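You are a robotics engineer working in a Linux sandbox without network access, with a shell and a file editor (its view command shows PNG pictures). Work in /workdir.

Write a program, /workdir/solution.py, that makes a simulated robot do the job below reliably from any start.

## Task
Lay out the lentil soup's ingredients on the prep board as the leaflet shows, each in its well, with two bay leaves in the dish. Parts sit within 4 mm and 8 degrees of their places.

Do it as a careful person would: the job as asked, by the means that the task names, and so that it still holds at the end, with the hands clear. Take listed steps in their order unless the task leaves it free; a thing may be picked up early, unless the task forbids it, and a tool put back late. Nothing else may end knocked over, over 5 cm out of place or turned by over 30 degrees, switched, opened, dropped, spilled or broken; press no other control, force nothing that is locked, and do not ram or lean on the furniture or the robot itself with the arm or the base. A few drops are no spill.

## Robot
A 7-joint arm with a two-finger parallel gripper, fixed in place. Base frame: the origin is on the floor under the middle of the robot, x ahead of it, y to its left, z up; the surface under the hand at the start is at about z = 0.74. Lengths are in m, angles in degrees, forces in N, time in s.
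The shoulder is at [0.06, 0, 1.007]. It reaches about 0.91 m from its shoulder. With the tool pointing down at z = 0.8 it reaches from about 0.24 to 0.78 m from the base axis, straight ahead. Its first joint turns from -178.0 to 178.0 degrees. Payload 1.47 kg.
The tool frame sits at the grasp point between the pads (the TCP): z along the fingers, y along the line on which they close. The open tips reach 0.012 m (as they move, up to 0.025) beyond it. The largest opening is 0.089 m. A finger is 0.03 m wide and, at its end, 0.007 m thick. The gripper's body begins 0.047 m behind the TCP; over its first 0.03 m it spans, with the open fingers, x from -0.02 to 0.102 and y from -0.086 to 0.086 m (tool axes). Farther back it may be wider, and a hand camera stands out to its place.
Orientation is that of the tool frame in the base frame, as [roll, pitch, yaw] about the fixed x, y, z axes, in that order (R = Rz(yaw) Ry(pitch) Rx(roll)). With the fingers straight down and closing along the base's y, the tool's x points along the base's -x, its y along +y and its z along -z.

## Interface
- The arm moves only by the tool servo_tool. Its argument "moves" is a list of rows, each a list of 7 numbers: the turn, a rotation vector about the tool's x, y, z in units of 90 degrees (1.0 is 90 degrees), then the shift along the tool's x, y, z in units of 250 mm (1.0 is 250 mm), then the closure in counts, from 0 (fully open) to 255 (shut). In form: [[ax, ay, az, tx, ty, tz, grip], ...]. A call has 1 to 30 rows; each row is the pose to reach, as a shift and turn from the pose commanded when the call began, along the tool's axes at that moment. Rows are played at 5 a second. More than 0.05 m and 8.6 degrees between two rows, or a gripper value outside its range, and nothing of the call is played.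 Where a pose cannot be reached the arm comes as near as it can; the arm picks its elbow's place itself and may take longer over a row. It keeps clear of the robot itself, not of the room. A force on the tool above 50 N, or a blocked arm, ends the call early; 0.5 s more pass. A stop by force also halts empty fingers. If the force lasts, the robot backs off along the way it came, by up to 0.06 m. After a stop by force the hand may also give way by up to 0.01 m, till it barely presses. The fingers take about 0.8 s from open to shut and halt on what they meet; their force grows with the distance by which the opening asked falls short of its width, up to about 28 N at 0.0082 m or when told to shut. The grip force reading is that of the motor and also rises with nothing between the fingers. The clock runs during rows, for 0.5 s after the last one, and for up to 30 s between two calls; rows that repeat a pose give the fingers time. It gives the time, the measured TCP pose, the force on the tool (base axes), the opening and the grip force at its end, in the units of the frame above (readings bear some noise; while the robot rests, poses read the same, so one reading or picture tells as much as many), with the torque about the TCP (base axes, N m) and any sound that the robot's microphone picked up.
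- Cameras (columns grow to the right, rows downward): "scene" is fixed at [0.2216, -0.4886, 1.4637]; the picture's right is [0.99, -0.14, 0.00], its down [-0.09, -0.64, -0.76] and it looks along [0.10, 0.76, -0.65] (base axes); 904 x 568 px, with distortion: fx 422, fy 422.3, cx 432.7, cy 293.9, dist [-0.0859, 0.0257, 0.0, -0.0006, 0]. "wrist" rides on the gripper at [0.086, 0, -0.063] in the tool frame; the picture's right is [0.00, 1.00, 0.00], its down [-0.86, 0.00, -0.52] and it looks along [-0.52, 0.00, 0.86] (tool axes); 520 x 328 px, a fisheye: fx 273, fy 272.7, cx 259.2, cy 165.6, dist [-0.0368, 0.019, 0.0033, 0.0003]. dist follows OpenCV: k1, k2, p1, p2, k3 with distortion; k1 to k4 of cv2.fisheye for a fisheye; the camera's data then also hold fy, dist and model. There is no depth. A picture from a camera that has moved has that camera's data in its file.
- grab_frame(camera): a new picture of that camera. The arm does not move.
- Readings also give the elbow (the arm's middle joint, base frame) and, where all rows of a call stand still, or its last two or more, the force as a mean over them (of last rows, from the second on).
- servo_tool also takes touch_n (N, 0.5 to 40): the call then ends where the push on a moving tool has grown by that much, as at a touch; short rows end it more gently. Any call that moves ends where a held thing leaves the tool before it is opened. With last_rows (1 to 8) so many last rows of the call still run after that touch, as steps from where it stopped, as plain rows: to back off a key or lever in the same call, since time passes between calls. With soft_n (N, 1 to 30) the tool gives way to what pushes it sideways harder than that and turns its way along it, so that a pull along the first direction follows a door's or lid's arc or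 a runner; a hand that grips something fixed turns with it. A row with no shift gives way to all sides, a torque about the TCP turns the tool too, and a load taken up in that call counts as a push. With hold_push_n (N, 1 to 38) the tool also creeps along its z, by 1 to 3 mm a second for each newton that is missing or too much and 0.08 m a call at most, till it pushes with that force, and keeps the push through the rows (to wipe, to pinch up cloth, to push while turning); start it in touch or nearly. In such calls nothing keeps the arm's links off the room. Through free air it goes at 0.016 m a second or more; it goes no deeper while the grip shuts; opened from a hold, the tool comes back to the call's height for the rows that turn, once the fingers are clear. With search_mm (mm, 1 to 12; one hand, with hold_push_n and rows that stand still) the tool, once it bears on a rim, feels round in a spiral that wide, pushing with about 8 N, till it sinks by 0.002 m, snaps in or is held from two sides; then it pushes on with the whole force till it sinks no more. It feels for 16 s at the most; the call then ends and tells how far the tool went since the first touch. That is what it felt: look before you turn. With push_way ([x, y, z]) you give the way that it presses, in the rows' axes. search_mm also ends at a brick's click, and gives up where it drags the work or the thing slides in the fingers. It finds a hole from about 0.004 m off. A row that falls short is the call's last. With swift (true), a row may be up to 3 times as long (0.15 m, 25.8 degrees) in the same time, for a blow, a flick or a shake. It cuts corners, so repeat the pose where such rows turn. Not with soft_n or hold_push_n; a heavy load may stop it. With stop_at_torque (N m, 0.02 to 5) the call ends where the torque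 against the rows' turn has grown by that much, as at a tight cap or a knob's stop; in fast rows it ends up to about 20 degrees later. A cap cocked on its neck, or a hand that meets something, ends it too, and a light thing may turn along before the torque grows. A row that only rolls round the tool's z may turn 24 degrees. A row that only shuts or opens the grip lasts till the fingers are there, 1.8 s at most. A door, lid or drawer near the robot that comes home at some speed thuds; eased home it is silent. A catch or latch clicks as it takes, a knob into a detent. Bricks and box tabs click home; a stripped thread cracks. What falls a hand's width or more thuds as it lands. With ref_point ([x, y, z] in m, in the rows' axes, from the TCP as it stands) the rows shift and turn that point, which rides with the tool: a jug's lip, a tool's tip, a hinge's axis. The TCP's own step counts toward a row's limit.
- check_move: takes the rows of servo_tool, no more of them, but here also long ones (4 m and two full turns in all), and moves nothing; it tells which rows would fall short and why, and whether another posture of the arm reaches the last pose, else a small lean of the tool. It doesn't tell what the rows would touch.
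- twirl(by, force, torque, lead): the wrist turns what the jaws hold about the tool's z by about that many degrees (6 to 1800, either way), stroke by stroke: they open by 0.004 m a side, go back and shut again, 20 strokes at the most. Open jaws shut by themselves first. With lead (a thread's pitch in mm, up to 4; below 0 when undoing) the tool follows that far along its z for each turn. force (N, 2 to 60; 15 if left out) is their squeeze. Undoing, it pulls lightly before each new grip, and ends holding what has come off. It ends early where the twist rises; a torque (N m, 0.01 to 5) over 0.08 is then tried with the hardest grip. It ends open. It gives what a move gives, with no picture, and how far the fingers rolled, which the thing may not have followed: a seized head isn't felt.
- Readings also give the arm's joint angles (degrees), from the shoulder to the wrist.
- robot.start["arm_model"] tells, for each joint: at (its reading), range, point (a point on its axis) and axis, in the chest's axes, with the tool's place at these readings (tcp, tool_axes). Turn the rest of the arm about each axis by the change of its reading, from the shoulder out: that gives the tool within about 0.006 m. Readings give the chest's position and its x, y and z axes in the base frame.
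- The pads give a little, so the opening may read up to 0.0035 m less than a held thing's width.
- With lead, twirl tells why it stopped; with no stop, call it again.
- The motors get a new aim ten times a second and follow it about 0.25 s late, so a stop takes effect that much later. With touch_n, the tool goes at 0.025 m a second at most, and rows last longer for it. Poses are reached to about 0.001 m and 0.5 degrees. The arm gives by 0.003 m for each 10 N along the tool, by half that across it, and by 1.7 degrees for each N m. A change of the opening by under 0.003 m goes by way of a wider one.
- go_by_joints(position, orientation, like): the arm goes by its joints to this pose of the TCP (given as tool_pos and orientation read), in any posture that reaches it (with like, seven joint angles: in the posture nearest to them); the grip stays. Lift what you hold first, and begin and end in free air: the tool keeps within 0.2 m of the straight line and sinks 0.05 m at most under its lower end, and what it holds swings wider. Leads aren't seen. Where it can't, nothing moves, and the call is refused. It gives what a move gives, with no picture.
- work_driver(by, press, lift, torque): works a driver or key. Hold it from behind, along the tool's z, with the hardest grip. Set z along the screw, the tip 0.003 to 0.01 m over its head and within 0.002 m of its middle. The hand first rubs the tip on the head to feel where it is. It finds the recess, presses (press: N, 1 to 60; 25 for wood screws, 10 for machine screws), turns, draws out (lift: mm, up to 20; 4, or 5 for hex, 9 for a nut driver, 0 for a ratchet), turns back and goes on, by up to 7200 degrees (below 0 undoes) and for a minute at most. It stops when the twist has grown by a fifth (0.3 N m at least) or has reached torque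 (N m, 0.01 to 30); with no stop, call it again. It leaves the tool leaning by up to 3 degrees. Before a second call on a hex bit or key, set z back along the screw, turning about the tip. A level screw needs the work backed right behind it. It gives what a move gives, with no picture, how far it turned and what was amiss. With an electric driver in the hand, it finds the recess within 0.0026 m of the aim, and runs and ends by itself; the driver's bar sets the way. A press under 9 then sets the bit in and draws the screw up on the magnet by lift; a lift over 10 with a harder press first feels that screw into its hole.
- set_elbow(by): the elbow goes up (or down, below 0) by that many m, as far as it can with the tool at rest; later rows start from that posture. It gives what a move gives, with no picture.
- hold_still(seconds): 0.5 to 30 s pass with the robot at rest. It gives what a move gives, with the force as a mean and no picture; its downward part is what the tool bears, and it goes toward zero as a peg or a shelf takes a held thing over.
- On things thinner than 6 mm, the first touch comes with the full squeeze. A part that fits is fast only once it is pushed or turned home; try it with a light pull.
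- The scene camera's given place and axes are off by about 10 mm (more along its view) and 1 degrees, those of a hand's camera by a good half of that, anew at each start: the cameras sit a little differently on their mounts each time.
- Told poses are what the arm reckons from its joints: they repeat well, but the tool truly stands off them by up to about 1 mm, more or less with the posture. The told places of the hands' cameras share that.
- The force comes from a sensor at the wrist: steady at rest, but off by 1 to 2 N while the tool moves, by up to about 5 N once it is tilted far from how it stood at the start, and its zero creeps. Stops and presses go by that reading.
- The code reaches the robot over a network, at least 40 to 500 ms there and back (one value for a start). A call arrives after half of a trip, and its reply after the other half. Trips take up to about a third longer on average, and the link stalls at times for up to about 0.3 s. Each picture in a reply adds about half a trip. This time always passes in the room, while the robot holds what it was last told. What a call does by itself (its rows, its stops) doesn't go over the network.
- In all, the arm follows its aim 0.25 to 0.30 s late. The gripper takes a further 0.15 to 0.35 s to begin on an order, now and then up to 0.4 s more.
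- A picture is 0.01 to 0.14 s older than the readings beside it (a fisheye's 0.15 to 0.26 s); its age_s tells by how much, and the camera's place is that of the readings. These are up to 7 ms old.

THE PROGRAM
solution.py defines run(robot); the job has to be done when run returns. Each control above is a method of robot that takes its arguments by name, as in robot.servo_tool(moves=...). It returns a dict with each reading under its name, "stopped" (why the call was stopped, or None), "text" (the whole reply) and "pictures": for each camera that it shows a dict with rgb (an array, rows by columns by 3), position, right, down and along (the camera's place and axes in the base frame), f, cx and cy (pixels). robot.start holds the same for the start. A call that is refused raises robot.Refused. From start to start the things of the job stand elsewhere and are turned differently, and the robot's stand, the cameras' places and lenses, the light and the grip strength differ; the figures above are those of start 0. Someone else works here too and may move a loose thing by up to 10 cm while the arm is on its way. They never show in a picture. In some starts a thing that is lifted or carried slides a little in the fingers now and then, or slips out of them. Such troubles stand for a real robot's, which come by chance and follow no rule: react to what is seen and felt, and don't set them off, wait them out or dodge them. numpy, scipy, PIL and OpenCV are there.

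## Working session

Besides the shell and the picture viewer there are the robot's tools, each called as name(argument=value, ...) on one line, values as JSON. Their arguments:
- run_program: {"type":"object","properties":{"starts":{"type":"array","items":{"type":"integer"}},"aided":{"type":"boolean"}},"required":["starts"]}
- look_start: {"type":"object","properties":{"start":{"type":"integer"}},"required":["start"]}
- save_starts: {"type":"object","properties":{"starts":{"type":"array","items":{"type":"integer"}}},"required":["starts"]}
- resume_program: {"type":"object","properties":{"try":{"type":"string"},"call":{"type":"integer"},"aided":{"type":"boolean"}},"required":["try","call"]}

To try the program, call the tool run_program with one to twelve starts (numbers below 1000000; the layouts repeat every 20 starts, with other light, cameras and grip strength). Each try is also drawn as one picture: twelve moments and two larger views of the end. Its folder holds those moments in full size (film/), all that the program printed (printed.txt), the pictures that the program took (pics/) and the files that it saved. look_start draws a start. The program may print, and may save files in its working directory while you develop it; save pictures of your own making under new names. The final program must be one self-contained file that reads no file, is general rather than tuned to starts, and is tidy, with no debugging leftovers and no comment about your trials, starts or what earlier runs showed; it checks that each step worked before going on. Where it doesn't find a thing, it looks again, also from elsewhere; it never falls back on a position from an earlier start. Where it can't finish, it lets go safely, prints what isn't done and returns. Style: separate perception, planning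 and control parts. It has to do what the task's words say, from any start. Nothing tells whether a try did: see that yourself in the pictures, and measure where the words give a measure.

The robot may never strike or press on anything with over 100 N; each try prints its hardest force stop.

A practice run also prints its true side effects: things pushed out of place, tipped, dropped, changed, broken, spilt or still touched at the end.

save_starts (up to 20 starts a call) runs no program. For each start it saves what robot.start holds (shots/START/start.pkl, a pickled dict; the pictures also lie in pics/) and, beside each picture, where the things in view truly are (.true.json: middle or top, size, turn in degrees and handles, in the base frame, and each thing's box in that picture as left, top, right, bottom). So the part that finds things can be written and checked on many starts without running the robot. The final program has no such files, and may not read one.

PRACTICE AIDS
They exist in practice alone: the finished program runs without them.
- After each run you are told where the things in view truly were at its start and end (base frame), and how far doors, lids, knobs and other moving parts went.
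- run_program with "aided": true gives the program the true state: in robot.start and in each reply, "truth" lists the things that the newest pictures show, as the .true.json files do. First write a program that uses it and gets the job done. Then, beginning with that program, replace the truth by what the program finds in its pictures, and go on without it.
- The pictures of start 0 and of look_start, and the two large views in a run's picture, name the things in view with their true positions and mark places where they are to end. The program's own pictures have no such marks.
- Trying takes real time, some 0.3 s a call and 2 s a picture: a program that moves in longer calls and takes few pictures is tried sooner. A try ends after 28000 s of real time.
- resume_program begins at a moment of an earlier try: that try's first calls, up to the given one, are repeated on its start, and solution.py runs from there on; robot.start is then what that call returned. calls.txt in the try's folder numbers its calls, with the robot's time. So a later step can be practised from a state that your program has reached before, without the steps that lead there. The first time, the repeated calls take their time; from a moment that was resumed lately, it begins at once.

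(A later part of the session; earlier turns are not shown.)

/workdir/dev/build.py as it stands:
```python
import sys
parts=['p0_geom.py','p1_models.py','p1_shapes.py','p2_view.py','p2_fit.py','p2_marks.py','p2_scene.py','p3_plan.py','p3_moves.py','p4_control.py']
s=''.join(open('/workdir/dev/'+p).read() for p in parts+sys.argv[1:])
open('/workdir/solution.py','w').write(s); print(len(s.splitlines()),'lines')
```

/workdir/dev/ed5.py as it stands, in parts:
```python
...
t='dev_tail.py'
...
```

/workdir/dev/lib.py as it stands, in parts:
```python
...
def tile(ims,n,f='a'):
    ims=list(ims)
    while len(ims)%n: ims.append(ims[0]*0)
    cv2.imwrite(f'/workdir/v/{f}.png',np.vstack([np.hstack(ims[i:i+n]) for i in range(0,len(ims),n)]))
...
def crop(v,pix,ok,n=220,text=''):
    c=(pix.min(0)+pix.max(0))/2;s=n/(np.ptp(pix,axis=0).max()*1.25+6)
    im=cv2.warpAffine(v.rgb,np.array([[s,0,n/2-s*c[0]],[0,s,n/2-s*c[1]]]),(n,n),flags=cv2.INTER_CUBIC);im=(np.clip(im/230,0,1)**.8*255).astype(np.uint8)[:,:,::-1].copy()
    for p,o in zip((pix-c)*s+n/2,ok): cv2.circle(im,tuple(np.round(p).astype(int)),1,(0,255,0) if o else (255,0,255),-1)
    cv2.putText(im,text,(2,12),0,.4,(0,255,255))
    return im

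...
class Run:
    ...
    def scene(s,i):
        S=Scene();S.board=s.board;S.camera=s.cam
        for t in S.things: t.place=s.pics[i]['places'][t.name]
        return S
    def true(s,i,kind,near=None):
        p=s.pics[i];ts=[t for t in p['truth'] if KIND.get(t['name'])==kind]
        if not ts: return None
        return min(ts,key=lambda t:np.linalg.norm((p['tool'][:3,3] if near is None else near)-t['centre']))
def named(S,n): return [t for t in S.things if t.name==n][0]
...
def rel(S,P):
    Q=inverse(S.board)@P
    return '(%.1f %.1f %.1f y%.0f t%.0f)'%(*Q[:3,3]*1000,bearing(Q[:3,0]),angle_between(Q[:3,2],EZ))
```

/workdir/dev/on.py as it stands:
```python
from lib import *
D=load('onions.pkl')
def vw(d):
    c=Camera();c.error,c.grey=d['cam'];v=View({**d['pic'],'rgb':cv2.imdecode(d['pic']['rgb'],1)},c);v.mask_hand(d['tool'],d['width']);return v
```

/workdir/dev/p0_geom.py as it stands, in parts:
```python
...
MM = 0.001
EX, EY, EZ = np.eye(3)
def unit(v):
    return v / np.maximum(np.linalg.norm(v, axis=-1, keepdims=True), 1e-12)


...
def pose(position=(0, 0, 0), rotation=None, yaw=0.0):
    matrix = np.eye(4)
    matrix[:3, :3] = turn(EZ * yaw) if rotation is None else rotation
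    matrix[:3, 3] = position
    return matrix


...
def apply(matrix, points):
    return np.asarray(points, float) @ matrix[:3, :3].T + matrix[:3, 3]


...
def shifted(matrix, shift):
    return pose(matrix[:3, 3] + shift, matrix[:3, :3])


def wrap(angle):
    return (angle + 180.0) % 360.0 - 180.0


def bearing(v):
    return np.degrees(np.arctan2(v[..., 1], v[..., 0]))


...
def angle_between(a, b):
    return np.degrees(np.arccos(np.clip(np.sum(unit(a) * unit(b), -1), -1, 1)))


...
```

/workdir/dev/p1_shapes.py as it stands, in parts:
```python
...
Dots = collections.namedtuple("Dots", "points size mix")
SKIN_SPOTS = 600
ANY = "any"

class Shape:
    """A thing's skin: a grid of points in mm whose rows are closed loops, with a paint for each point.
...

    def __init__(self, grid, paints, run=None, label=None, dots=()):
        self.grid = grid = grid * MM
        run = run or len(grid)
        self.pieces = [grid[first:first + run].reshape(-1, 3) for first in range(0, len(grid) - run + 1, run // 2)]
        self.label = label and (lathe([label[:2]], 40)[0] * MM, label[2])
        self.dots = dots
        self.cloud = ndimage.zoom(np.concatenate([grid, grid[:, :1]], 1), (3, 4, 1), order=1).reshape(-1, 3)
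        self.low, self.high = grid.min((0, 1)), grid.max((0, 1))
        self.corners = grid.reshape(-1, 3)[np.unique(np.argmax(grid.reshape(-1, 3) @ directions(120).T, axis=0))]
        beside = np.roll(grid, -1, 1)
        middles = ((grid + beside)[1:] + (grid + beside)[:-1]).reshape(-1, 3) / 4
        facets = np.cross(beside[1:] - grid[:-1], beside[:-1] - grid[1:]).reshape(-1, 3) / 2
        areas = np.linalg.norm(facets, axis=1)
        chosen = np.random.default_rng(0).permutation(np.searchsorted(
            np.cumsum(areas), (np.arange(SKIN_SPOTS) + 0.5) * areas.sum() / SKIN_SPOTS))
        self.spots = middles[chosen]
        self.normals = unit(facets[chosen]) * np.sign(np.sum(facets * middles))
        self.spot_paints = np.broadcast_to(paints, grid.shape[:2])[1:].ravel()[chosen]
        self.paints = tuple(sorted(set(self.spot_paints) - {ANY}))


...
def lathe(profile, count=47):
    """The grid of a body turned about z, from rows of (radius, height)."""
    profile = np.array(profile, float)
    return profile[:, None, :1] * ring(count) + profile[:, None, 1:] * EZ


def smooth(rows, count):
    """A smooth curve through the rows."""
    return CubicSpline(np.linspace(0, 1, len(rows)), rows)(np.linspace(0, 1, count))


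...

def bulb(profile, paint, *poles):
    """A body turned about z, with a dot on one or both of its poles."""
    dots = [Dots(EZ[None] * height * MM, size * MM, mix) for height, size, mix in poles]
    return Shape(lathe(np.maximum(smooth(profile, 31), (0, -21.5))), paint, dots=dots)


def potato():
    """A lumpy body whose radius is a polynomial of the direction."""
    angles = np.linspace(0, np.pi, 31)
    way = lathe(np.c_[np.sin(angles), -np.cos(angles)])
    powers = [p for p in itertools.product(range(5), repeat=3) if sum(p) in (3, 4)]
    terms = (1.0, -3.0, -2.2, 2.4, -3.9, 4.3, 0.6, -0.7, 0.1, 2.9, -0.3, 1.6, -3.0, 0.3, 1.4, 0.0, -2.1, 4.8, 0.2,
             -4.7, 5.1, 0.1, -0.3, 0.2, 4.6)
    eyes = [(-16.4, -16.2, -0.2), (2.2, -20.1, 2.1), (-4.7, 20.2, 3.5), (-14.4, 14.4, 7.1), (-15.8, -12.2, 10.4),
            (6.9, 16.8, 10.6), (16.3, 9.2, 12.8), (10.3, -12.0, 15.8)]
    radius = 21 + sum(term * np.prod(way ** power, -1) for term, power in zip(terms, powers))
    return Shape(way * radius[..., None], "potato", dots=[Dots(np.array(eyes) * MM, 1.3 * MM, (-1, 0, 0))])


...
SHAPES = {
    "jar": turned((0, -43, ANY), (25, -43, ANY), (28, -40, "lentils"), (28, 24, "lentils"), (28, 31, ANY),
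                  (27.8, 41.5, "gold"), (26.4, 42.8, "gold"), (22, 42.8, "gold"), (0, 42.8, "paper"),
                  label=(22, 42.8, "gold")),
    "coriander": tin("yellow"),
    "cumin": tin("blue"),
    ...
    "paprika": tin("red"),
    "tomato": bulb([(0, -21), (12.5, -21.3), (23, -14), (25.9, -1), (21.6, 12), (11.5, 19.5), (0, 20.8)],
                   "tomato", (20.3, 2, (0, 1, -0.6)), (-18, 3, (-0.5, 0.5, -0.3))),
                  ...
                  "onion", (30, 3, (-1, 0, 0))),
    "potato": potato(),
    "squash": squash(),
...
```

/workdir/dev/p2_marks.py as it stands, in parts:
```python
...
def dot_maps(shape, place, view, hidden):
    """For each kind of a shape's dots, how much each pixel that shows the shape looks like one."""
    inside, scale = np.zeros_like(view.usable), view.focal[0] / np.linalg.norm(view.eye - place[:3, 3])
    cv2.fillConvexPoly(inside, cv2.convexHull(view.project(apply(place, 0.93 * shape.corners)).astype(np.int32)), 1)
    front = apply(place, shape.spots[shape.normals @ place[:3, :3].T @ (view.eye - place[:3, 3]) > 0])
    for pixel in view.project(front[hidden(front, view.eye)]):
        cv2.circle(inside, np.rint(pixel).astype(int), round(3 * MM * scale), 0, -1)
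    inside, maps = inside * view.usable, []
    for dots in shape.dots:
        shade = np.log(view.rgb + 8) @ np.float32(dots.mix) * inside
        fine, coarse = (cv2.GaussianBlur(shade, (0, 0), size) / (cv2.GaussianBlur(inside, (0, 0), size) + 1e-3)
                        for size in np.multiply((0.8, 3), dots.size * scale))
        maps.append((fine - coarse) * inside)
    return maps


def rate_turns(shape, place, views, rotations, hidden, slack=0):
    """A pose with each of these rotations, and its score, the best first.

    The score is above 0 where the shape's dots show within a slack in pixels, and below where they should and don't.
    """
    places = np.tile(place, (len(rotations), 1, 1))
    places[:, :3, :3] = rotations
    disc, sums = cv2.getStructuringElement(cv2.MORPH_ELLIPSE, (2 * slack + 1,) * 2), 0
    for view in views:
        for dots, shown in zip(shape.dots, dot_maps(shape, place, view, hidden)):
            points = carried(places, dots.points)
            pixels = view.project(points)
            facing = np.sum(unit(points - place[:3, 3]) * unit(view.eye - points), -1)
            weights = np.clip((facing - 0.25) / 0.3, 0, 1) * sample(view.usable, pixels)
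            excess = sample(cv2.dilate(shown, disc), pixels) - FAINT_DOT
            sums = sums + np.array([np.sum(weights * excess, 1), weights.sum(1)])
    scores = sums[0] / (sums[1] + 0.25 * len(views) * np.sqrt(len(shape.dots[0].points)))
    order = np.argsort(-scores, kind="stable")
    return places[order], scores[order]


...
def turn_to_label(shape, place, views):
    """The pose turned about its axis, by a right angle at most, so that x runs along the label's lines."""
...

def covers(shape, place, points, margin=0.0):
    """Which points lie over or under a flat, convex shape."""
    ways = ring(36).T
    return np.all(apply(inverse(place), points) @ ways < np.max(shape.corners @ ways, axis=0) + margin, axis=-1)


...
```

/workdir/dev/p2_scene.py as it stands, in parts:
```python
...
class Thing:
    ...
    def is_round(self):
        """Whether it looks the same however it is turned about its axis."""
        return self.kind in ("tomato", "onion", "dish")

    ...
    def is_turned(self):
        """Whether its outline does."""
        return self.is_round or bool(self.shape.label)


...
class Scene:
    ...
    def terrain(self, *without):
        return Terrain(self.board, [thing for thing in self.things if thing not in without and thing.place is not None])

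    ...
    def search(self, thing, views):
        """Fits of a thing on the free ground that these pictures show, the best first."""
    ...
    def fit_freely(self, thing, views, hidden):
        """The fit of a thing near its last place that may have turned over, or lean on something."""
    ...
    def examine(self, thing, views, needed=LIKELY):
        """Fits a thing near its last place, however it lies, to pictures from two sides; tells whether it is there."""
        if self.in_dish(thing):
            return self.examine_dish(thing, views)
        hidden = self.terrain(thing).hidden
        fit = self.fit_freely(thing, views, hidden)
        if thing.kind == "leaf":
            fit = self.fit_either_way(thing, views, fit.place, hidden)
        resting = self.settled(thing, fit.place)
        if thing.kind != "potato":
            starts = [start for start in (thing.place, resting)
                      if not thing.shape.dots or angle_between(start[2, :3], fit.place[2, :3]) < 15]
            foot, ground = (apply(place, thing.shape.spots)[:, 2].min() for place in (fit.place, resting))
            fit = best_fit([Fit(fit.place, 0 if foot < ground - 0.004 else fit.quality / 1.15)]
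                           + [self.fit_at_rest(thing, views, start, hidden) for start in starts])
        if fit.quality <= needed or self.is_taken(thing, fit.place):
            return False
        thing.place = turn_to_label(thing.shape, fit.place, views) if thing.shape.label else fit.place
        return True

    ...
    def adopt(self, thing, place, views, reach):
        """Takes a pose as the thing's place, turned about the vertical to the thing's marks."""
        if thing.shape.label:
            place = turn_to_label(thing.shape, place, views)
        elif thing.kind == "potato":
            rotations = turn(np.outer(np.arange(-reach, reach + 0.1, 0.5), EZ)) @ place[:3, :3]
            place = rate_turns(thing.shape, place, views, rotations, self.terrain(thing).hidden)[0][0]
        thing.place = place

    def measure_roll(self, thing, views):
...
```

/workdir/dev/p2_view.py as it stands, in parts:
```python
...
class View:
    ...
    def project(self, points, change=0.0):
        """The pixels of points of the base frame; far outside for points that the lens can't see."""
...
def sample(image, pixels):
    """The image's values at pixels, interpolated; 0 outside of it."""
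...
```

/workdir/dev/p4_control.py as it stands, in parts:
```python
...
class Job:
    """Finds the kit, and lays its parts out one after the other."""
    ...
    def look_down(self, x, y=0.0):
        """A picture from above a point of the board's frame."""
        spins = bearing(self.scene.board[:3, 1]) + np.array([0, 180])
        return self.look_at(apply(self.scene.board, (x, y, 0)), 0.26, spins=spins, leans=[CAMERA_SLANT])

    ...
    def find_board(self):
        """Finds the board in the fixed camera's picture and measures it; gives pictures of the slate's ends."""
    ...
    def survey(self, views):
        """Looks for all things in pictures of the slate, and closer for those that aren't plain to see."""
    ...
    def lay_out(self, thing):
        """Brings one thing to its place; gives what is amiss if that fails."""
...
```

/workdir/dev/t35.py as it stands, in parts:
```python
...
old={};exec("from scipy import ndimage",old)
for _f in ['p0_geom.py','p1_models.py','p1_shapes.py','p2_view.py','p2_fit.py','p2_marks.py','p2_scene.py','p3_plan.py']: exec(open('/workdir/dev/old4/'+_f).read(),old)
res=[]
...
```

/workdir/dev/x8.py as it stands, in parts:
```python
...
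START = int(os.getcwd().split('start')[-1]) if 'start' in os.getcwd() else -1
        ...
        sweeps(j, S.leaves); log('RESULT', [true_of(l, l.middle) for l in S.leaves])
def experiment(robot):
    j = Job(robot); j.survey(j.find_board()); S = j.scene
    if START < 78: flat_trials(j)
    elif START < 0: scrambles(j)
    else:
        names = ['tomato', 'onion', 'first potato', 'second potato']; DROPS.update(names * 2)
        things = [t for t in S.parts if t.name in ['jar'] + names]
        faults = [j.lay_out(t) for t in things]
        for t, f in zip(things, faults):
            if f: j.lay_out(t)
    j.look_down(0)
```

```bash
cd /workdir/dev && python3 - <<'EOF'
def sub(f,a,b):
    s=open(f).read(); assert s.count(a)==1,(f,a,s.count(a)); open(f,'w').write(s.replace(a,b))
f='p1_shapes.py'
sub(f,'''SKIN_SPOTS = 600
''','''# Streaks that run toward a pole: rings of points that cross them, and how much browner the skin is round those rings.
Streaks = collections.namedtuple("Streaks", "points shades")
SKIN_SPOTS = 600
''')
sub(f,'label=None, dots=()):','label=None, dots=(), streaks=None):')
sub(f,'        self.dots = dots\n','        self.dots, self.streaks = dots, streaks\n')
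s=open(f).read();a=s.index('def bulb(');b=s.index('def potato')
s=s[:a]+'''def bulb(profile, paint, **marks):
    """A body turned about z, from a few rows of (radius, height), with a flat foot."""
    return Shape(lathe(np.maximum(smooth(profile, 31), (0, -21.5))), paint, **marks)


def tomato():
    """With its pale scar up and its green stem end down."""
    return bulb([(0, -21), (12.5, -21.3), (23, -14), (25.9, -1), (21.6, 12), (11.5, 19.5), (0, 20.8)], "tomato",
                dots=[Dots(EZ[None] * 20.3 * MM, 2 * MM, (0, 1, -0.6)),
                      Dots(EZ[None] * -18 * MM, 3 * MM, (-0.5, 0.5, -0.3))])


def onion():
    """With its dark tuft up, and the tuft's longest prong as the leaflet draws it."""
    shades = (-3, -5, -1, -2, -3, -3, 0, 2, 0, 0, 7, 4, 1, -3, -2, -4, -2, 2, 6, 3, -3, 5, 7, -3, -4, -5, -5, -1, 5, -1,
              -4, 1, 8, 3, -4, -4, 1, -1, -3, -3, -1, -1, 0, 3, -1, 3, 8, 7, 5, 1, -5, -10, -6, 4, 3, 0, 3, 3, 3, 3, -3)
    shoulder = lathe(np.linspace((20, 16), (11, 21.6), 12), 180) * MM
    return bulb([(0, -21.5), (11.5, -20), (19.7, -11.5), (24.7, 0), (22.4, 12.7), (12.5, 21.2), (0, 22.5)], "onion",
                dots=[Dots(EZ[None] * 30 * MM, 3 * MM, (-1, 0, 0))],
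                streaks=Streaks(shoulder, smooth(shades, 181)[:-1]))


'''+s[b:]
a=s.index('    "tomato": bulb(');b=s.index('    "potato": potato()')
s=s[:a]+'    "tomato": tomato(),\n    "onion": onion(),\n'+s[b:]
open(f,'w').write(s)
f='p2_marks.py'
sub(f,'''def covers(''','''def turn_to_streaks(shape, place, views):
    """The pose turned about its axis so that its streaks lie on those in the pictures, if these show clearly."""
    points, shades, sums = apply(place, shape.streaks.points), shape.streaks.shades, 0
    for view in views:
        pixels = view.project(points)
        facing = np.sum(unit(points - place[:3, 3]) * unit(view.eye - points), -1)
        weights = np.clip((facing - 0.5) / 0.25, 0, 1) * sample(view.usable, pixels)
        brown = np.log(sample(view.rgb, pixels) + 8) @ (1, 0, -1)
        around, share = ndimage.gaussian_filter1d([brown * weights, weights], 6, mode="wrap")
        sums = sums + np.sum([np.clip(brown - around / (share + 1e-3), -0.06, 0.06) * weights, weights], axis=1)
    (shown, seen), turns = sums, np.array([np.roll(shades, step) for step in range(len(shades))])
    matches = turns @ shown / np.sqrt(turns ** 2 @ seen * np.sum(shown ** 2 / (seen + 1e-3)) + 1e-12)
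    clear = matches.max() > 0.55 and np.mean(seen > 1) > 0.4
    return place @ pose(yaw=360 * matches.argmax() / len(shades)) if clear else place


def turn_to_marks(shape, place, views):
    """The pose turned about its axis to the shape's label or streaks, where it has such."""
    if shape.label:
        return turn_to_label(shape, place, views)
    return turn_to_streaks(shape, place, views) if shape.streaks else place


def covers(''')
f='p2_scene.py'
sub(f,'return self.kind in ("tomato", "onion", "dish")','return self.kind in ("tomato", "dish")')
sub(f,'return self.is_round or bool(self.shape.label)','return self.is_round or bool(self.shape.label or self.shape.streaks)')
sub(f,'thing.place = turn_to_label(thing.shape, fit.place, views) if thing.shape.label else fit.place','thing.place = turn_to_marks(thing.shape, fit.place, views)')
sub(f,'''        if thing.shape.label:
            place = turn_to_label(thing.shape, place, views)
        elif thing.kind == "potato":''','''        if thing.kind == "potato":''')
sub(f,'''self.terrain(thing).hidden)[0][0]
        thing.place = place
''','''self.terrain(thing).hidden)[0][0]
        thing.place = turn_to_marks(thing.shape, place, views)
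''')
EOF
awk 'length>120{print FILENAME":"FNR": "length}' p*.py; cat > t46.py <<'EOF'
from on import *
sh=SHAPES['onion'];rng=np.random.default_rng(0);e=[]
for d in D:
    P=shifted(d['P']@pose(yaw=rng.uniform(-180,180)),rng.normal(size=3)*.0004);Q=turn_to_marks(sh,P,[vw(d)]);e.append(wrap(bearing(Q[:3,0])-bearing(d['P'][:3,0])))
e=np.array(e);print(np.sort(np.abs(e))[-8:].round(1),e.mean().round(2),e.std().round(2))
# survey pictures and tilted cases
for d in sorted(glob.glob('/workdir/runs/02[46]*')):
    R=Run(os.path.basename(d));S=R.scene(4);t=named(S,'onion');V=[R.view(3),R.view(4)];f=S.search(t,V)[0];S.adopt(t,f.place,V,180);print(rel(S,t.place),end=' ')
print()
for n,i in (('026_start71',36),('024_start59',45),('026_start71',32),('024_start59',39)):
    R=Run(n);S=R.scene(i);t=named(S,'onion');T=R.true(i,'onion')
    if i in(36,45): t.place=S.board@t.goal
    print(S.examine(t,[R.view(i-1),R.view(i)]),rel(S,t.place),'true',wrap(T['yaw']-bearing(S.board[:3,0])),T['tilt'])
EOF
python3 t46.py
```

```text
[3.1 3.3 3.3 3.4 3.4 3.4 3.6 3.6] 0.16 1.65
(-390.1 100.2 1.2 y22 t0) (-392.6 97.0 1.3 y22 t0) (-390.2 99.4 1.2 y22 t0) (-390.0 100.4 1.1 y22 t0) (-391.0 93.0 1.2 y22 t0) (-390.4 98.5 1.2 y22 t0) (-389.4 102.9 1.1 y22 t0) (-390.5 100.2 1.2 y22 t0) (-391.9 103.9 1.2 y22 t0) (-389.5 98.9 1.0 y22 t0) (-390.1 101.3 1.2 y20 t0) (-390.3 99.3 1.2 y20 t0) (-389.8 98.1 1.1 y22 t0) (-390.0 97.8 1.1 y22 t0) (-389.4 102.4 1.1 y20 t0) (-390.5 102.7 1.1 y20 t0) (-391.5 98.4 1.3 y22 t0) (-390.7 100.7 1.2 y22 t0) (-389.4 101.2 1.0 y22 t0) (-390.0 99.1 1.2 y22 t0) (-390.8 99.9 1.1 y20 t0) 
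True (-136.3 -1.1 9.3 y-68 t79) true -102.83610636807924 51
True (-131.4 4.1 9.5 y-142 t0) true -143.04339962106513 3
True (-221.4 -10.6 3.3 y-34 t83) true -17.836106368079243 49
True (-205.4 -10.8 2.6 y-127 t78) true 30.956600378934866 59
```

```bash
cd /workdir/dev && python3 - <<'EOF'
def sub(f,a,b):
    s=open(f).read(); assert s.count(a)==1,(f,a,s.count(a)); open(f,'w').write(s.replace(a,b))
f='p2_marks.py'
sub(f,'''    """For each kind of a shape's dots, how much each pixel that shows the shape looks like one."""''','''    """Which pixels show a shape and, for each kind of its dots, how much they look like one."""''')
sub(f,'''        maps.append((fine - coarse) * inside)
    return maps''','''        maps.append((fine - coarse) * inside)
    return inside, maps''')
sub(f,'''        for dots, shown in zip(shape.dots, dot_maps(shape, place, view, hidden)):''','''        inside, maps = dot_maps(shape, place, view, hidden)
        for dots, shown in zip(shape.dots, maps):''')
sub(f,'''            weights = np.clip((facing - 0.25) / 0.3, 0, 1) * sample(view.usable, pixels)''','''            weights = np.clip((facing - 0.25) / 0.3, 0, 1) * sample(inside, pixels)''')
EOF
python3 t46.py | tail -4; python3 t35.py '02[46]*' 2>&1 | cut -c1-160 | tail -50
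```

```text
True (-136.5 -0.7 9.5 y119 t78) true -102.83610636807924 51
True (-131.4 4.1 9.5 y-142 t0) true -143.04339962106513 3
True (-221.5 -10.4 3.0 y-153 t81) true -17.836106368079243 49
True (-205.4 -11.0 2.6 y127 t80) true 30.956600378934866 59
56 35 tomato old  [-62.4   0.    9.1   4.    0. ] new True (-62.3 -4.0 9.1 y1 t0) true [-63.7   1.3  11.8   1.    0. ]
56 40 onion old  [-136.    -1.8    8.3    4.     0. ] new True (-136.0 -5.7 8.3 y20 t0) true [-137.2   -1.7   11.1   21.     0. ]
56 44 first potato old  [-304.7 -104.    -1.2   65.     2. ] new True (-304.8 -107.5 -1.2 y65 t3) true [-306.2 -104.2    1.2   66.     5. ]
56 46 first potato old  [-304.8 -104.    -1.5   63.     3. ] new True (-305.0 -107.6 -1.5 y63 t3) true [-306.2 -104.2    1.2   66.     5. ]
56 51 first potato old  [ 6.9  8.   6.9 -1.   1. ] new True (7.0 3.8 6.9 y-1 t1) true [ 5.5  8.4 10.   0.   5. ]
56 56 second potato old  [75.9 16.7  7.2 -1.   5. ] new True (75.9 12.5 7.2 y-1 t5) true [75.3 17.6 10.1  1.   8. ]
59 39 onion old  [-203.   -10.7    3.6   97.    76. ] new True (-205.4 -11.0 2.6 y127 t80) true [-206.1  -10.7   -0.3   31.    59. ]
59 45 onion old NO  [-135.6   -0.9    5.4 -162.    68. ] new True (-131.4 4.1 9.5 y-142 t0) true [-130.5    4.1    9.7 -143.     3. ]
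60 44 onion old  [-135.     1.2    9.3    6.     0. ] new True (-136.6 3.6 9.3 y21 t0) true [-134.1    0.6    9.5   19.     0. ]
60 48 first potato old  [-283.2  -88.8    0.5  105.   139. ] new True (-287.0 -86.6 1.5 y88 t10) true [-284.6  -89.9    0.6   85.     6. ]
60 50 first potato old  [-282.7  -88.4    1.3  109.   134. ] new True (-286.7 -86.6 1.5 y89 t10) true [-284.6  -89.9    0.6   85.     6. ]
60 52 second potato old  [-241.7  -84.     1.3  104.     5. ] new True (-243.2 -81.8 1.3 y104 t5) true [-241.4  -85.6    0.5  102.     8. ]
60 130 first potato old  [-286.4  -87.5   -1.   -79.   140. ] new True (-286.1 -89.1 0.9 y84 t9) true [-285.5  -89.9    0.6   88.     6. ]
69 23 tomato old  [ -63.4    5.1   13.1 -100.    96. ] new True (-63.0 5.3 12.1 y95 t102) true [-64.2   5.6  13.  106.   93. ]
70 20 tomato old  [-275.2   -3.4    2.1 -140.   133. ] new True (-273.7 -3.8 1.9 y141 t170) true [-273.9   -3.     0.7  158.   177. ]
70 24 tomato old  [-111.4  -45.3   26.   -26.    23. ] new True (-113.6 -46.0 22.7 y-122 t134) true [-113.2  -45.8   22.7  177.   129. ]
70 29 tomato old  [-63.9  -4.9  14.1  16.   21. ] new True (-63.2 -5.7 9.9 y-132 t170) true [ -63.2   -5.3    9.8 -131.   165. ]
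70 34 tomato old  [-66.   -0.8  13.3  -3.   22. ] new True (-67.2 -1.1 9.2 y-30 t167) true [ -66.7   -0.3    8.8 -140.   169. ]
70 39 tomato old  [-59.7   7.   14.   12.   21. ] new True (-59.1 6.6 10.0 y-14 t173) true [ -58.8    7.3    9.8 -126.   174. ]
70 44 tomato old  [-61.8   6.4  13.5 -13.   16. ] new True (-62.2 6.0 9.2 y-20 t175) true [ -62.4    6.7    8.8 -138.   168. ]
70 49 tomato old  [ -58.7    6.2   13.4 -148.    25. ] new True (-60.1 6.6 9.4 y-162 t165) true [ -60.3    7.4    8.8 -126.   169. ]
70 54 tomato old  [-61.    2.5  13.9   0.    0. ] new True (-61.4 2.6 10.0 y78 t166) true [-61.7   3.1   9.8  27.  161. ]
70 71 first potato old  [-53.3 -82.4  11.3  -8.   28. ] new True (-53.3 -82.4 11.3 y-8 t28) true [-52.8 -81.8  11.7  -8.   37. ]
70 87 second potato old  [-150.6  -79.8   12.5   72.    19. ] new True (-150.6 -79.9 12.5 y71 t20) true [-151.   -80.    12.7   68.    28. ]
70 92 second potato old  [-136.   -78.9   12.    66.    24. ] new True (-135.9 -78.9 12.0 y67 t23) true [-136.2  -78.1   11.7   65.    33. ]
70 99 tomato old  [-60.9   2.5  14.1   0.    0. ] new True (-61.2 2.5 9.8 y-80 t166) true [-61.7   3.1   9.8  27.  161. ]
71 36 onion old NO  [-161.6   -8.9   23.6 -153.    42. ] new False (-162.5 -3.3 21.6 y-14 t0) true [-135.1   -1.5    7.6 -103.    51. ]
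71 82 first potato old NO  [-243.2  -86.6   -0.8  109.     5. ] new False (-222.3 -94.0 -0.4 y50 t0) true [-244.5  -87.4    0.1  104.     8. ]
71 84 first potato old NO  [-204.2 -123.    -4.6  -67.   145. ] new True (-204.2 -123.0 -4.6 y-67 t145) true [-199.9 -121.9    2.1  103.    74. ]
71 86 first potato old  [-199.3 -121.8    1.5  112.    61. ] new True (-199.3 -121.8 1.5 y112 t61) true [-199.9 -121.9    2.1  103.    74. ]
72 50 first potato old  [  9.8 -82.8   5.5   9.  163. ] new True (9.8 -82.8 5.5 y9 t163) true [ 10.8 -86.    7.1  30.  102. ]
72 57 first potato old  [  5.    7.4   4.3 160.  136. ] new True (6.2 4.8 3.3 y140 t113) true [  5.3   4.5   6.9 -15.  102. ]
72 62 first potato old  [  15.3    5.4    9.4 -158.   108. ] new True (12.2 6.1 10.7 y28 t147) true [ 14.5   3.8  11.9  27.  107. ]
72 67 first potato old  [ 6.6 12.2  7.7  8.  68. ] new True (7.2 12.9 8.5 y19 t82) true [   7.4   12.3   10.9 -132.    80. ]
72 87 second potato old  [   5.4  -94.1    9.4 -144.   141. ] new True (6.5 -94.8 5.5 y58 t107) true [  4.5 -92.4  11.1  53.   37. ]
133 [ 0.03  1.35 15.66  0.02  1.61  3.64  2.57] [0.   1.02 0.   0.   0.97 0.1  2.12]
```

```bash
cd /workdir/dev && cat > t47.py <<'EOF'
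from lib import *
cases=[]
for n,i in (('026_start71',36),('026_start71',32),('024_start59',39),('024_start59',45),('024_start52',44),('024_start54',48),('024_start57',44),('024_start61',44),('026_start69',46)):
    R=Run(n);cases.append((R,i,[R.view(i-1),R.view(i)]))
sh=SHAPES['onion'];ims=[]
for hs,size in (((24,),2.5),((26,),3),((24,30),3),((22,26,30),3),((22,26,30),2.5),((23,27),3),((30,),3)):
    sh.dots=[Dots(np.outer(hs,EZ)*MM,size*MM,(-1,0,0))];out=[]
    for R,i,V in cases:
        S=R.scene(i);t=named(S,'onion');T=R.true(i,'onion')
        if i in(36,45): t.place=S.board@t.goal
        f=S.fit_freely(t,V,S.terrain(t).hidden);P=turn_to_marks(sh,f.place,V)
        out.append('%d/%d y%d/%d'%(angle_between(P[:3,2],EZ),T['tilt'],bearing(P[:3,0]),T['yaw']))
        if hs in((30,),(24,30)) and T['tilt']>9:
            for v in V:
                px=v.project(apply(P,np.vstack([sh.corners,np.outer(range(20,36,2),EZ)*MM])));ims.append(crop(v,px,np.arange(len(px))>=len(sh.corners),250))
    print(hs,size,out,flush=True)
tile(ims,6)
EOF
python3 t47.py
```

```text
(24,) 2.5 ['53/51 y101/-148', '61/49 y14/-63', '75/59 y-140/-14', '7/3 y-40/172', '10/0 y-33/-25', '11/0 y57/-25', '7/0 y-46/-26', '6/0 y-25/-25', '7/3 y-91/-30']
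(26,) 3 ['48/51 y-138/-148', '91/49 y-84/-63', '72/59 y-145/-14', '7/3 y-42/172', '3/0 y-26/-25', '4/0 y-24/-25', '4/0 y-24/-26', '6/0 y-24/-25', '5/3 y-30/-30']
(24, 30) 3 ['54/51 y93/-148', '83/49 y108/-63', '65/59 y-23/-14', '7/3 y172/172', '1/0 y-24/-25', '3/0 y-23/-25', '3/0 y-25/-26', '3/0 y-22/-25', '4/3 y-31/-30']
(22, 26, 30) 3 ['50/51 y-138/-148', '93/49 y88/-63', '65/59 y-23/-14', '7/3 y173/172', '2/0 y-24/-25', '3/0 y-25/-25', '3/0 y-24/-26', '3/0 y-22/-25', '4/3 y-30/-30']
(22, 26, 30) 2.5 ['50/51 y-138/-148', '59/49 y9/-63', '65/59 y-23/-14', '8/3 y-42/172', '2/0 y-24/-25', '5/0 y-22/-25', '4/0 y-25/-26', '3/0 y-22/-25', '4/3 y-31/-30']
(23, 27) 3 ['47/51 y-137/-148', '92/49 y-81/-63', '85/59 y-116/-14', '7/3 y-39/172', '4/0 y-28/-25', '5/0 y-22/-25', '4/0 y-24/-26', '3/0 y-24/-25', '5/3 y-30/-30']
(30,) 3 ['78/51 y73/-148', '81/49 y161/-63', '80/59 y82/-14', '6/3 y173/172', '0/0 y-24/-25', '2/0 y-24/-25', '2/0 y-26/-26', '5/0 y-21/-25', '4/3 y-31/-30']
```

View /workdir/v/a.png

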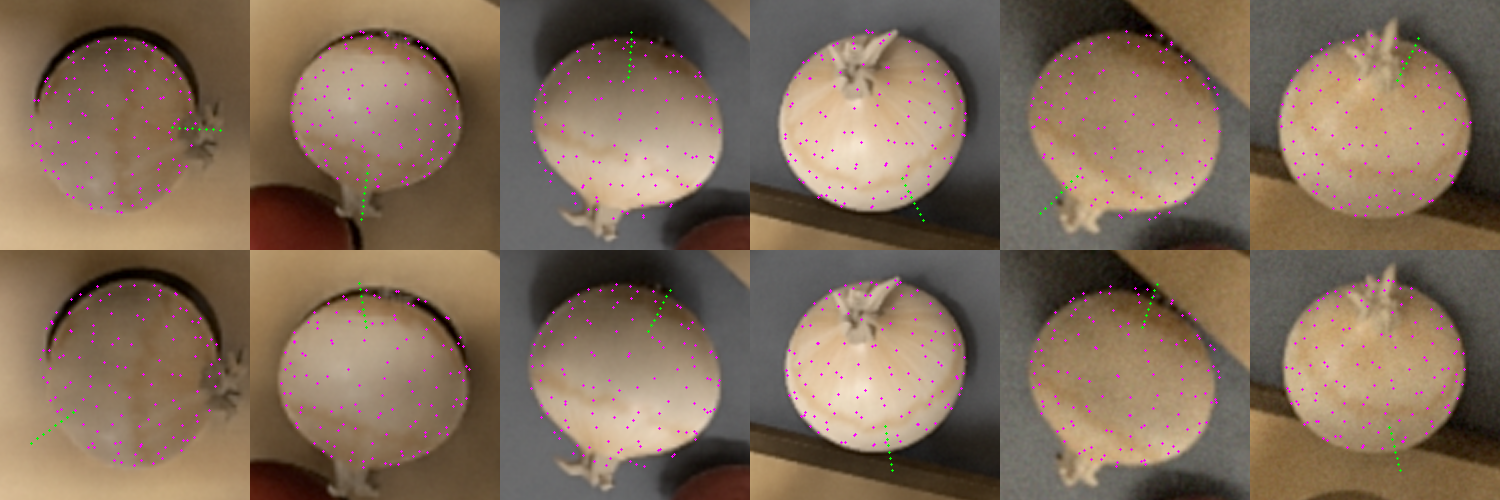

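```bash
cd /workdir/dev && python3 - <<'EOF'
def sub(f,a,b):
    s=open(f).read(); assert s.count(a)==1,(f,a,s.count(a)); open(f,'w').write(s.replace(a,b))
sub('p1_shapes.py','dots=[Dots(EZ[None] * 30 * MM, 3 * MM, (-1, 0, 0))],','dots=[Dots(np.outer((22, 26, 30), EZ) * MM, 2.5 * MM, (-1, 0, 0))],')
s=open('x8.py').read();a=s.index('def experiment')
s=s[:a]+'''def experiment(robot):
    j = Job(robot); j.survey(j.find_board()); S = j.scene
    DROPS.update(['onion'] * (START % 3) + ['tomato'] * 2 * (START % 3 == 0))
    things = [t for t in S.parts if t.name in ('jar', 'tomato', 'onion')]
    faults = [j.lay_out(t) for t in things]
    for t, f in zip(things, faults):
        if f: j.lay_out(t)
    j.look_down(0)
'''
open('x9.py','w').write(s)
EOF
python3 build.py dev_tail.py x9.py
```

```text
2132 lines
```

run_program(starts=[77,78,79,80,82,83], aided=true)

```text
start 77: the program ran to its end; ended at 332 s after 143 calls; force stops 0; side effects: none; picture: runs/030_start77/film.png
truly, at the start (base frame, m): prep board middle [0.528, 0.222, 0.762], turned -45.0 degrees; sausage link middle [0.199, 0.452, 0.766], turned 41.0 degrees; squash quarter middle [0.415, 0.491, 0.772], turned -37.0 degrees; baby potato middle [0.219, 0.374, 0.772], turned 25.0 degrees; baby potato middle [0.293, 0.334, 0.772], turned 60.0 degrees; pearl onion middle [0.323, 0.568, 0.778], turned -25.0 degrees; salad tomato middle [0.323, 0.434, 0.774], turned -45.0 degrees; lentil jar middle [0.786, 0.119, 0.795], turned -45.0 degrees; oregano tin middle [0.829, -0.036, 0.771], turned -45.0 degrees; cumin tin middle [0.712, 0.059, 0.771], turned -45.0 degrees; coriander tin middle [0.853, 0.059, 0.771], turned -45.0 degrees; herb dish middle [0.643, -0.034, 0.766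], turned -45.0 degrees; fresh bay leaf middle [0.708, -0.121, 0.787], turned -50.0 degrees; fresh bay leaf middle [0.736, -0.15, 0.787], turned -50.0 degrees
truly, at the end (base frame, m): prep board middle [0.528, 0.222, 0.762], turned -45.0 degrees; sausage link middle [0.199, 0.452, 0.766], turned 41.0 degrees; squash quarter middle [0.415, 0.491, 0.772], turned -37.0 degrees; baby potato middle [0.219, 0.374, 0.772], turned 25.0 degrees; baby potato middle [0.293, 0.334, 0.772], turned 60.0 degrees; pearl onion middle [0.435, 0.319, 0.786], turned -48.0 degrees; salad tomato middle [0.485, 0.265, 0.782], turned -45.0 degrees; lentil jar middle [0.49, 0.376, 0.803], turned -45.0 degrees; oregano tin middle [0.829, -0.036, 0.771], turned -45.0 degrees; cumin tin middle [0.712, 0.059, 0.771], turned -45.0 degrees; coriander tin middle [0.853, 0.059, 0.771], turned -45.0 degrees; herb dish middle [0.643, -0.034, 0.766], turned -45.0 degrees; fresh bay leaf middle [0.708, -0.121, 0.787], turned -50.0 degrees; fresh bay leaf middle [0.736, -0.15, 0.787], turned -50.0 degrees; slate board middle [0.528, 0.222, 0.759], turned -45.0 degrees; recipe leaflet middle [0.776, 0.399, 0.873], turned -43.0 degrees

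start 78: the program ran to its end; ended at 561 s after 203 calls; force stops 0; side effects: prep tomato broken; picture: runs/030_start78/film.png
truly, at the start (base frame, m): prep board middle [0.528, 0.222, 0.762], turned -45.0 degrees; sausage link middle [0.199, 0.452, 0.766], turned 41.0 degrees; squash quarter middle [0.415, 0.491, 0.772], turned -37.0 degrees; baby potato middle [0.219, 0.374, 0.772], turned 25.0 degrees; baby potato middle [0.293, 0.334, 0.772], turned 60.0 degrees; pearl onion middle [0.323, 0.568, 0.778], turned -25.0 degrees; salad tomato middle [0.323, 0.434, 0.774], turned -45.0 degrees; lentil jar middle [0.786, 0.119, 0.795], turned -45.0 degrees; oregano tin middle [0.829, -0.036, 0.771], turned -45.0 degrees; cumin tin middle [0.712, 0.059, 0.771], turned -45.0 degrees; coriander tin middle [0.853, 0.059, 0.771], turned -45.0 degrees; herb dish middle [0.643, -0.034, 0.766], turned -45.0 degrees; fresh bay leaf middle [0.736, -0.15, 0.787], turned -50.0 degrees; slate board middle [0.528, 0.222, 0.759], turned -45.0 degrees
truly, at the end (base frame, m): prep board middle [0.528, 0.222, 0.762], turned -45.0 degrees; sausage link middle [0.199, 0.452, 0.766], turned 41.0 degrees; squash quarter middle [0.415, 0.491, 0.772], turned -37.0 degrees; baby potato middle [0.219, 0.374, 0.772], turned 25.0 degrees; baby potato middle [0.293, 0.334, 0.772], turned 60.0 degrees; pearl onion middle [0.433, 0.318, 0.786], turned -45.0 degrees; salad tomato middle [0.486, 0.263, 0.782], turned -52.0 degrees; lentil jar middle [0.491, 0.375, 0.803], turned -45.0 degrees; oregano tin middle [0.829, -0.036, 0.771], turned -45.0 degrees; cumin tin middle [0.712, 0.059, 0.771], turned -45.0 degrees; coriander tin middle [0.853, 0.059, 0.771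], turned -45.0 degrees; herb dish middle [0.643, -0.034, 0.766], turned -45.0 degrees; fresh bay leaf middle [0.708, -0.121, 0.787], turned -51.0 degrees; fresh bay leaf middle [0.736, -0.15, 0.787], turned -50.0 degrees; slate board middle [0.528, 0.222, 0.759], turned -45.0 degrees; recipe leaflet middle [0.76, 0.418, 0.873], turned -46.0 degrees

start 79: the program ran to its end; ended at 329 s after 121 calls; force stops 0; side effects: none; picture: runs/030_start79/film.png
truly, at the start (base frame, m): prep board middle [0.528, 0.222, 0.762], turned -45.0 degrees; sausage link middle [0.199, 0.452, 0.766], turned 41.0 degrees; squash quarter middle [0.415, 0.491, 0.772], turned -37.0 degrees; baby potato middle [0.219, 0.374, 0.772], turned 25.0 degrees; baby potato middle [0.293, 0.334, 0.772], turned 60.0 degrees; pearl onion middle [0.323, 0.568, 0.778], turned -25.0 degrees; salad tomato middle [0.323, 0.434, 0.774], turned -45.0 degrees; lentil jar middle [0.786, 0.119, 0.795], turned -45.0 degrees; oregano tin middle [0.829, -0.036, 0.771], turned -45.0 degrees; cumin tin middle [0.712, 0.059, 0.771], turned -45.0 degrees; coriander tin middle [0.853, 0.059, 0.771], turned -45.0 degrees; herb dish middle [0.643, -0.034, 0.766], turned -45.0 degrees; fresh bay leaf middle [0.708, -0.121, 0.787], turned -50.0 degrees; fresh bay leaf middle [0.736, -0.15, 0.787], turned -50.0 degrees; slate board middle [0.528, 0.222, 0.759], turned -45.0 degrees; paprika tin middle [0.772, 0.013, 0.771], turned -45.0 degrees
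truly, at the end (base frame, m): prep board middle [0.528, 0.222, 0.762], turned -45.0 degrees; sausage link middle [0.199, 0.452, 0.766], turned 41.0 degrees; squash quarter middle [0.415, 0.491, 0.772], turned -37.0 degrees; baby potato middle [0.219, 0.374, 0.772], turned 25.0 degrees; baby potato middle [0.293, 0.334, 0.772], turned 60.0 degrees; pearl onion middle [0.434, 0.318, 0.786], turned -45.0 degrees; salad tomato middle [0.484, 0.266, 0.782], turned -45.0 degrees; lentil jar middle [0.492, 0.376, 0.803], turned -45.0 degrees; oregano tin middle [0.829, -0.036, 0.771], turned -45.0 degrees; cumin tin middle [0.712, 0.059, 0.771], turned -45.0 degrees; coriander tin middle [0.853, 0.059, 0.771], turned -45.0 degrees; herb dish middle [0.643, -0.034, 0.766], turned -45.0 degrees; fresh bay leaf middle [0.708, -0.121, 0.787], turned -51.0 degrees; fresh bay leaf middle [0.736, -0.15, 0.787], turned -50.0 degrees; slate board middle [0.528, 0.222, 0.759], turned -45.0 degrees; recipe leaflet middle [0.744, 0.446, 0.873], turned -45.0 degrees

start 80: the program ran to its end; ended at 413 s after 166 calls; force stops 0; side effects: none; picture: runs/030_start80/film.png
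truly, at the start (base frame, m): prep board middle [0.528, 0.222, 0.762], turned -45.0 degrees; sausage link middle [0.199, 0.452, 0.766], turned 41.0 degrees; squash quarter middle [0.415, 0.491, 0.772], turned -37.0 degrees; baby potato middle [0.219, 0.374, 0.772], turned 25.0 degrees; baby potato middle [0.293, 0.334, 0.772], turned 60.0 degrees; pearl onion middle [0.323, 0.568, 0.778], turned -25.0 degrees; salad tomato middle [0.323, 0.434, 0.774], turned -45.0 degrees; lentil jar middle [0.786, 0.119, 0.795], turned -45.0 degrees; oregano tin middle [0.829, -0.036, 0.771], turned -45.0 degrees; cumin tin middle [0.712, 0.059, 0.771], turned -45.0 degrees; coriander tin middle [0.853, 0.059, 0.771], turned -45.0 degrees; herb dish middle [0.643, -0.034, 0.766], turned -45.0 degrees; fresh bay leaf middle [0.708, -0.121, 0.787], turned -50.0 degrees; fresh bay leaf middle [0.736, -0.15, 0.787], turned -50.0 degrees
truly, at the end (base frame, m): prep board middle [0.528, 0.222, 0.762], turned -45.0 degrees; sausage link middle [0.199, 0.452, 0.766], turned 41.0 degrees; squash quarter middle [0.415, 0.491, 0.772], turned -37.0 degrees; baby potato middle [0.219, 0.374, 0.772], turned 25.0 degrees; baby potato middle [0.293, 0.334, 0.772], turned 60.0 degrees; pearl onion middle [0.433, 0.318, 0.786], turned 152.0 degrees; salad tomato middle [0.485, 0.266, 0.782], turned -44.0 degrees; lentil jar middle [0.491, 0.376, 0.803], turned -45.0 degrees; oregano tin middle [0.829, -0.036, 0.771], turned -45.0 degrees; cumin tin middle [0.712, 0.059, 0.771], turned -45.0 degrees; coriander tin middle [0.853, 0.059, 0.771], turned -45.0 degrees; herb dish middle [0.643, -0.034, 0.766], turned -45.0 degrees; fresh bay leaf middle [0.708, -0.121, 0.787], turned -51.0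 degrees; fresh bay leaf middle [0.736, -0.15, 0.787], turned -50.0 degrees; slate board middle [0.528, 0.222, 0.759], turned -45.0 degrees; recipe leaflet middle [0.76, 0.435, 0.873], turned -45.0 degrees

start 82: the program ran to its end; ended at 255 s after 101 calls; force stops 0; side effects: none; picture: runs/030_start82/film.png
truly, at the start (base frame, m): prep board middle [0.539, 0.221, 0.762], turned -44.0 degrees; sausage link middle [0.207, 0.446, 0.766], turned 42.0 degrees; squash quarter middle [0.422, 0.488, 0.772], turned -36.0 degrees; baby potato middle [0.227, 0.368, 0.772], turned 26.0 degrees; baby potato middle [0.302, 0.329, 0.772], turned 61.0 degrees; pearl onion middle [0.329, 0.564, 0.778], turned -24.0 degrees; salad tomato middle [0.331, 0.43, 0.774], turned -44.0 degrees; lentil jar middle [0.799, 0.122, 0.795], turned -44.0 degrees; oregano tin middle [0.843, -0.033, 0.771], turned -44.0 degrees; cumin tin middle [0.725, 0.061, 0.771], turned -44.0 degrees; coriander tin middle [0.867, 0.063, 0.771], turned -44.0 degrees; herb dish middle [0.657, -0.034, 0.766], turned -44.0 degrees; fresh bay leaf middle [0.724, -0.12, 0.787], turned -49.0 degrees; fresh bay leaf middle [0.752, -0.148, 0.787], turned -49.0 degrees; slate board middle [0.539, 0.221, 0.759], turned -44.0 degrees
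truly, at the end (base frame, m): prep board middle [0.539, 0.221, 0.762], turned -44.0 degrees; sausage link middle [0.207, 0.446, 0.766], turned 42.0 degrees; squash quarter middle [0.422, 0.488, 0.772], turned -36.0 degrees; baby potato middle [0.227, 0.368, 0.772], turned 26.0 degrees; baby potato middle [0.302, 0.329, 0.772], turned 61.0 degrees; pearl onion middle [0.443, 0.315, 0.786], turned -45.0 degrees; salad tomato middle [0.494, 0.264, 0.782], turned -44.0 degrees; lentil jar middle [0.501, 0.373, 0.803], turned -45.0 degrees; oregano tin middle [0.843, -0.033, 0.771], turned -44.0 degrees; cumin tin middle [0.725, 0.061, 0.771], turned -44.0 degrees; coriander tin middle [0.867, 0.063, 0.771], turned -44.0 degrees; herb dish middle [0.657, -0.034, 0.766], turned -44.0 degrees; fresh bay leaf middle [0.724, -0.12, 0.787], turned -50.0 degrees; fresh bay leaf middle [0.752, -0.148, 0.787], turned -49.0 degrees; slate board middle [0.539, 0.221, 0.759], turned -44.0 degrees; recipe leaflet middle [0.757, 0.436, 0.873], turned -45.0 degrees

start 83: the program ran to its end; ended at 318 s after 124 calls; force stops 0; side effects: none; picture: runs/030_start83/film.png
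truly, at the start (base frame, m): prep board middle [0.528, 0.222, 0.762], turned -45.0 degrees; sausage link middle [0.199, 0.452, 0.766], turned 41.0 degrees; squash quarter middle [0.415, 0.491, 0.772], turned -37.0 degrees; baby potato middle [0.219, 0.374, 0.772], turned 25.0 degrees; baby potato middle [0.293, 0.334, 0.772], turned 60.0 degrees; pearl onion middle [0.323, 0.568, 0.778], turned -25.0 degrees; salad tomato middle [0.323, 0.434, 0.774], turned -45.0 degrees; lentil jar middle [0.786, 0.119, 0.795], turned -45.0 degrees; oregano tin middle [0.829, -0.036, 0.771], turned -45.0 degrees; cumin tin middle [0.712, 0.059, 0.771], turned -45.0 degrees; coriander tin middle [0.853, 0.059, 0.771], turned -45.0 degrees; herb dish middle [0.643, -0.034, 0.766], turned -45.0 degrees; fresh bay leaf middle [0.708, -0.121, 0.787], turned -50.0 degrees; fresh bay leaf middle [0.736, -0.15, 0.787], turned -50.0 degrees
truly, at the end (base frame, m): prep board middle [0.528, 0.222, 0.762], turned -45.0 degrees; sausage link middle [0.199, 0.452, 0.766], turned 41.0 degrees; squash quarter middle [0.415, 0.491, 0.772], turned -37.0 degrees; baby potato middle [0.219, 0.374, 0.772], turned 25.0 degrees; baby potato middle [0.293, 0.334, 0.772], turned 60.0 degrees; pearl onion middle [0.433, 0.318, 0.786], turned -44.0 degrees; salad tomato middle [0.484, 0.267, 0.782], turned -45.0 degrees; lentil jar middle [0.492, 0.375, 0.803], turned -44.0 degrees; oregano tin middle [0.829, -0.036, 0.771], turned -45.0 degrees; cumin tin middle [0.712, 0.059, 0.771], turned -45.0 degrees; coriander tin middle [0.853, 0.059, 0.771], turned -45.0 degrees; herb dish middle [0.643, -0.034, 0.766], turned -45.0 degrees; fresh bay leaf middle [0.708, -0.121, 0.787], turned -51.0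 degrees; fresh bay leaf middle [0.736, -0.15, 0.787], turned -50.0 degrees; slate board middle [0.528, 0.222, 0.759], turned -45.0 degrees; paprika tin middle [0.772, 0.013, 0.771], turned -45.0 degrees
```

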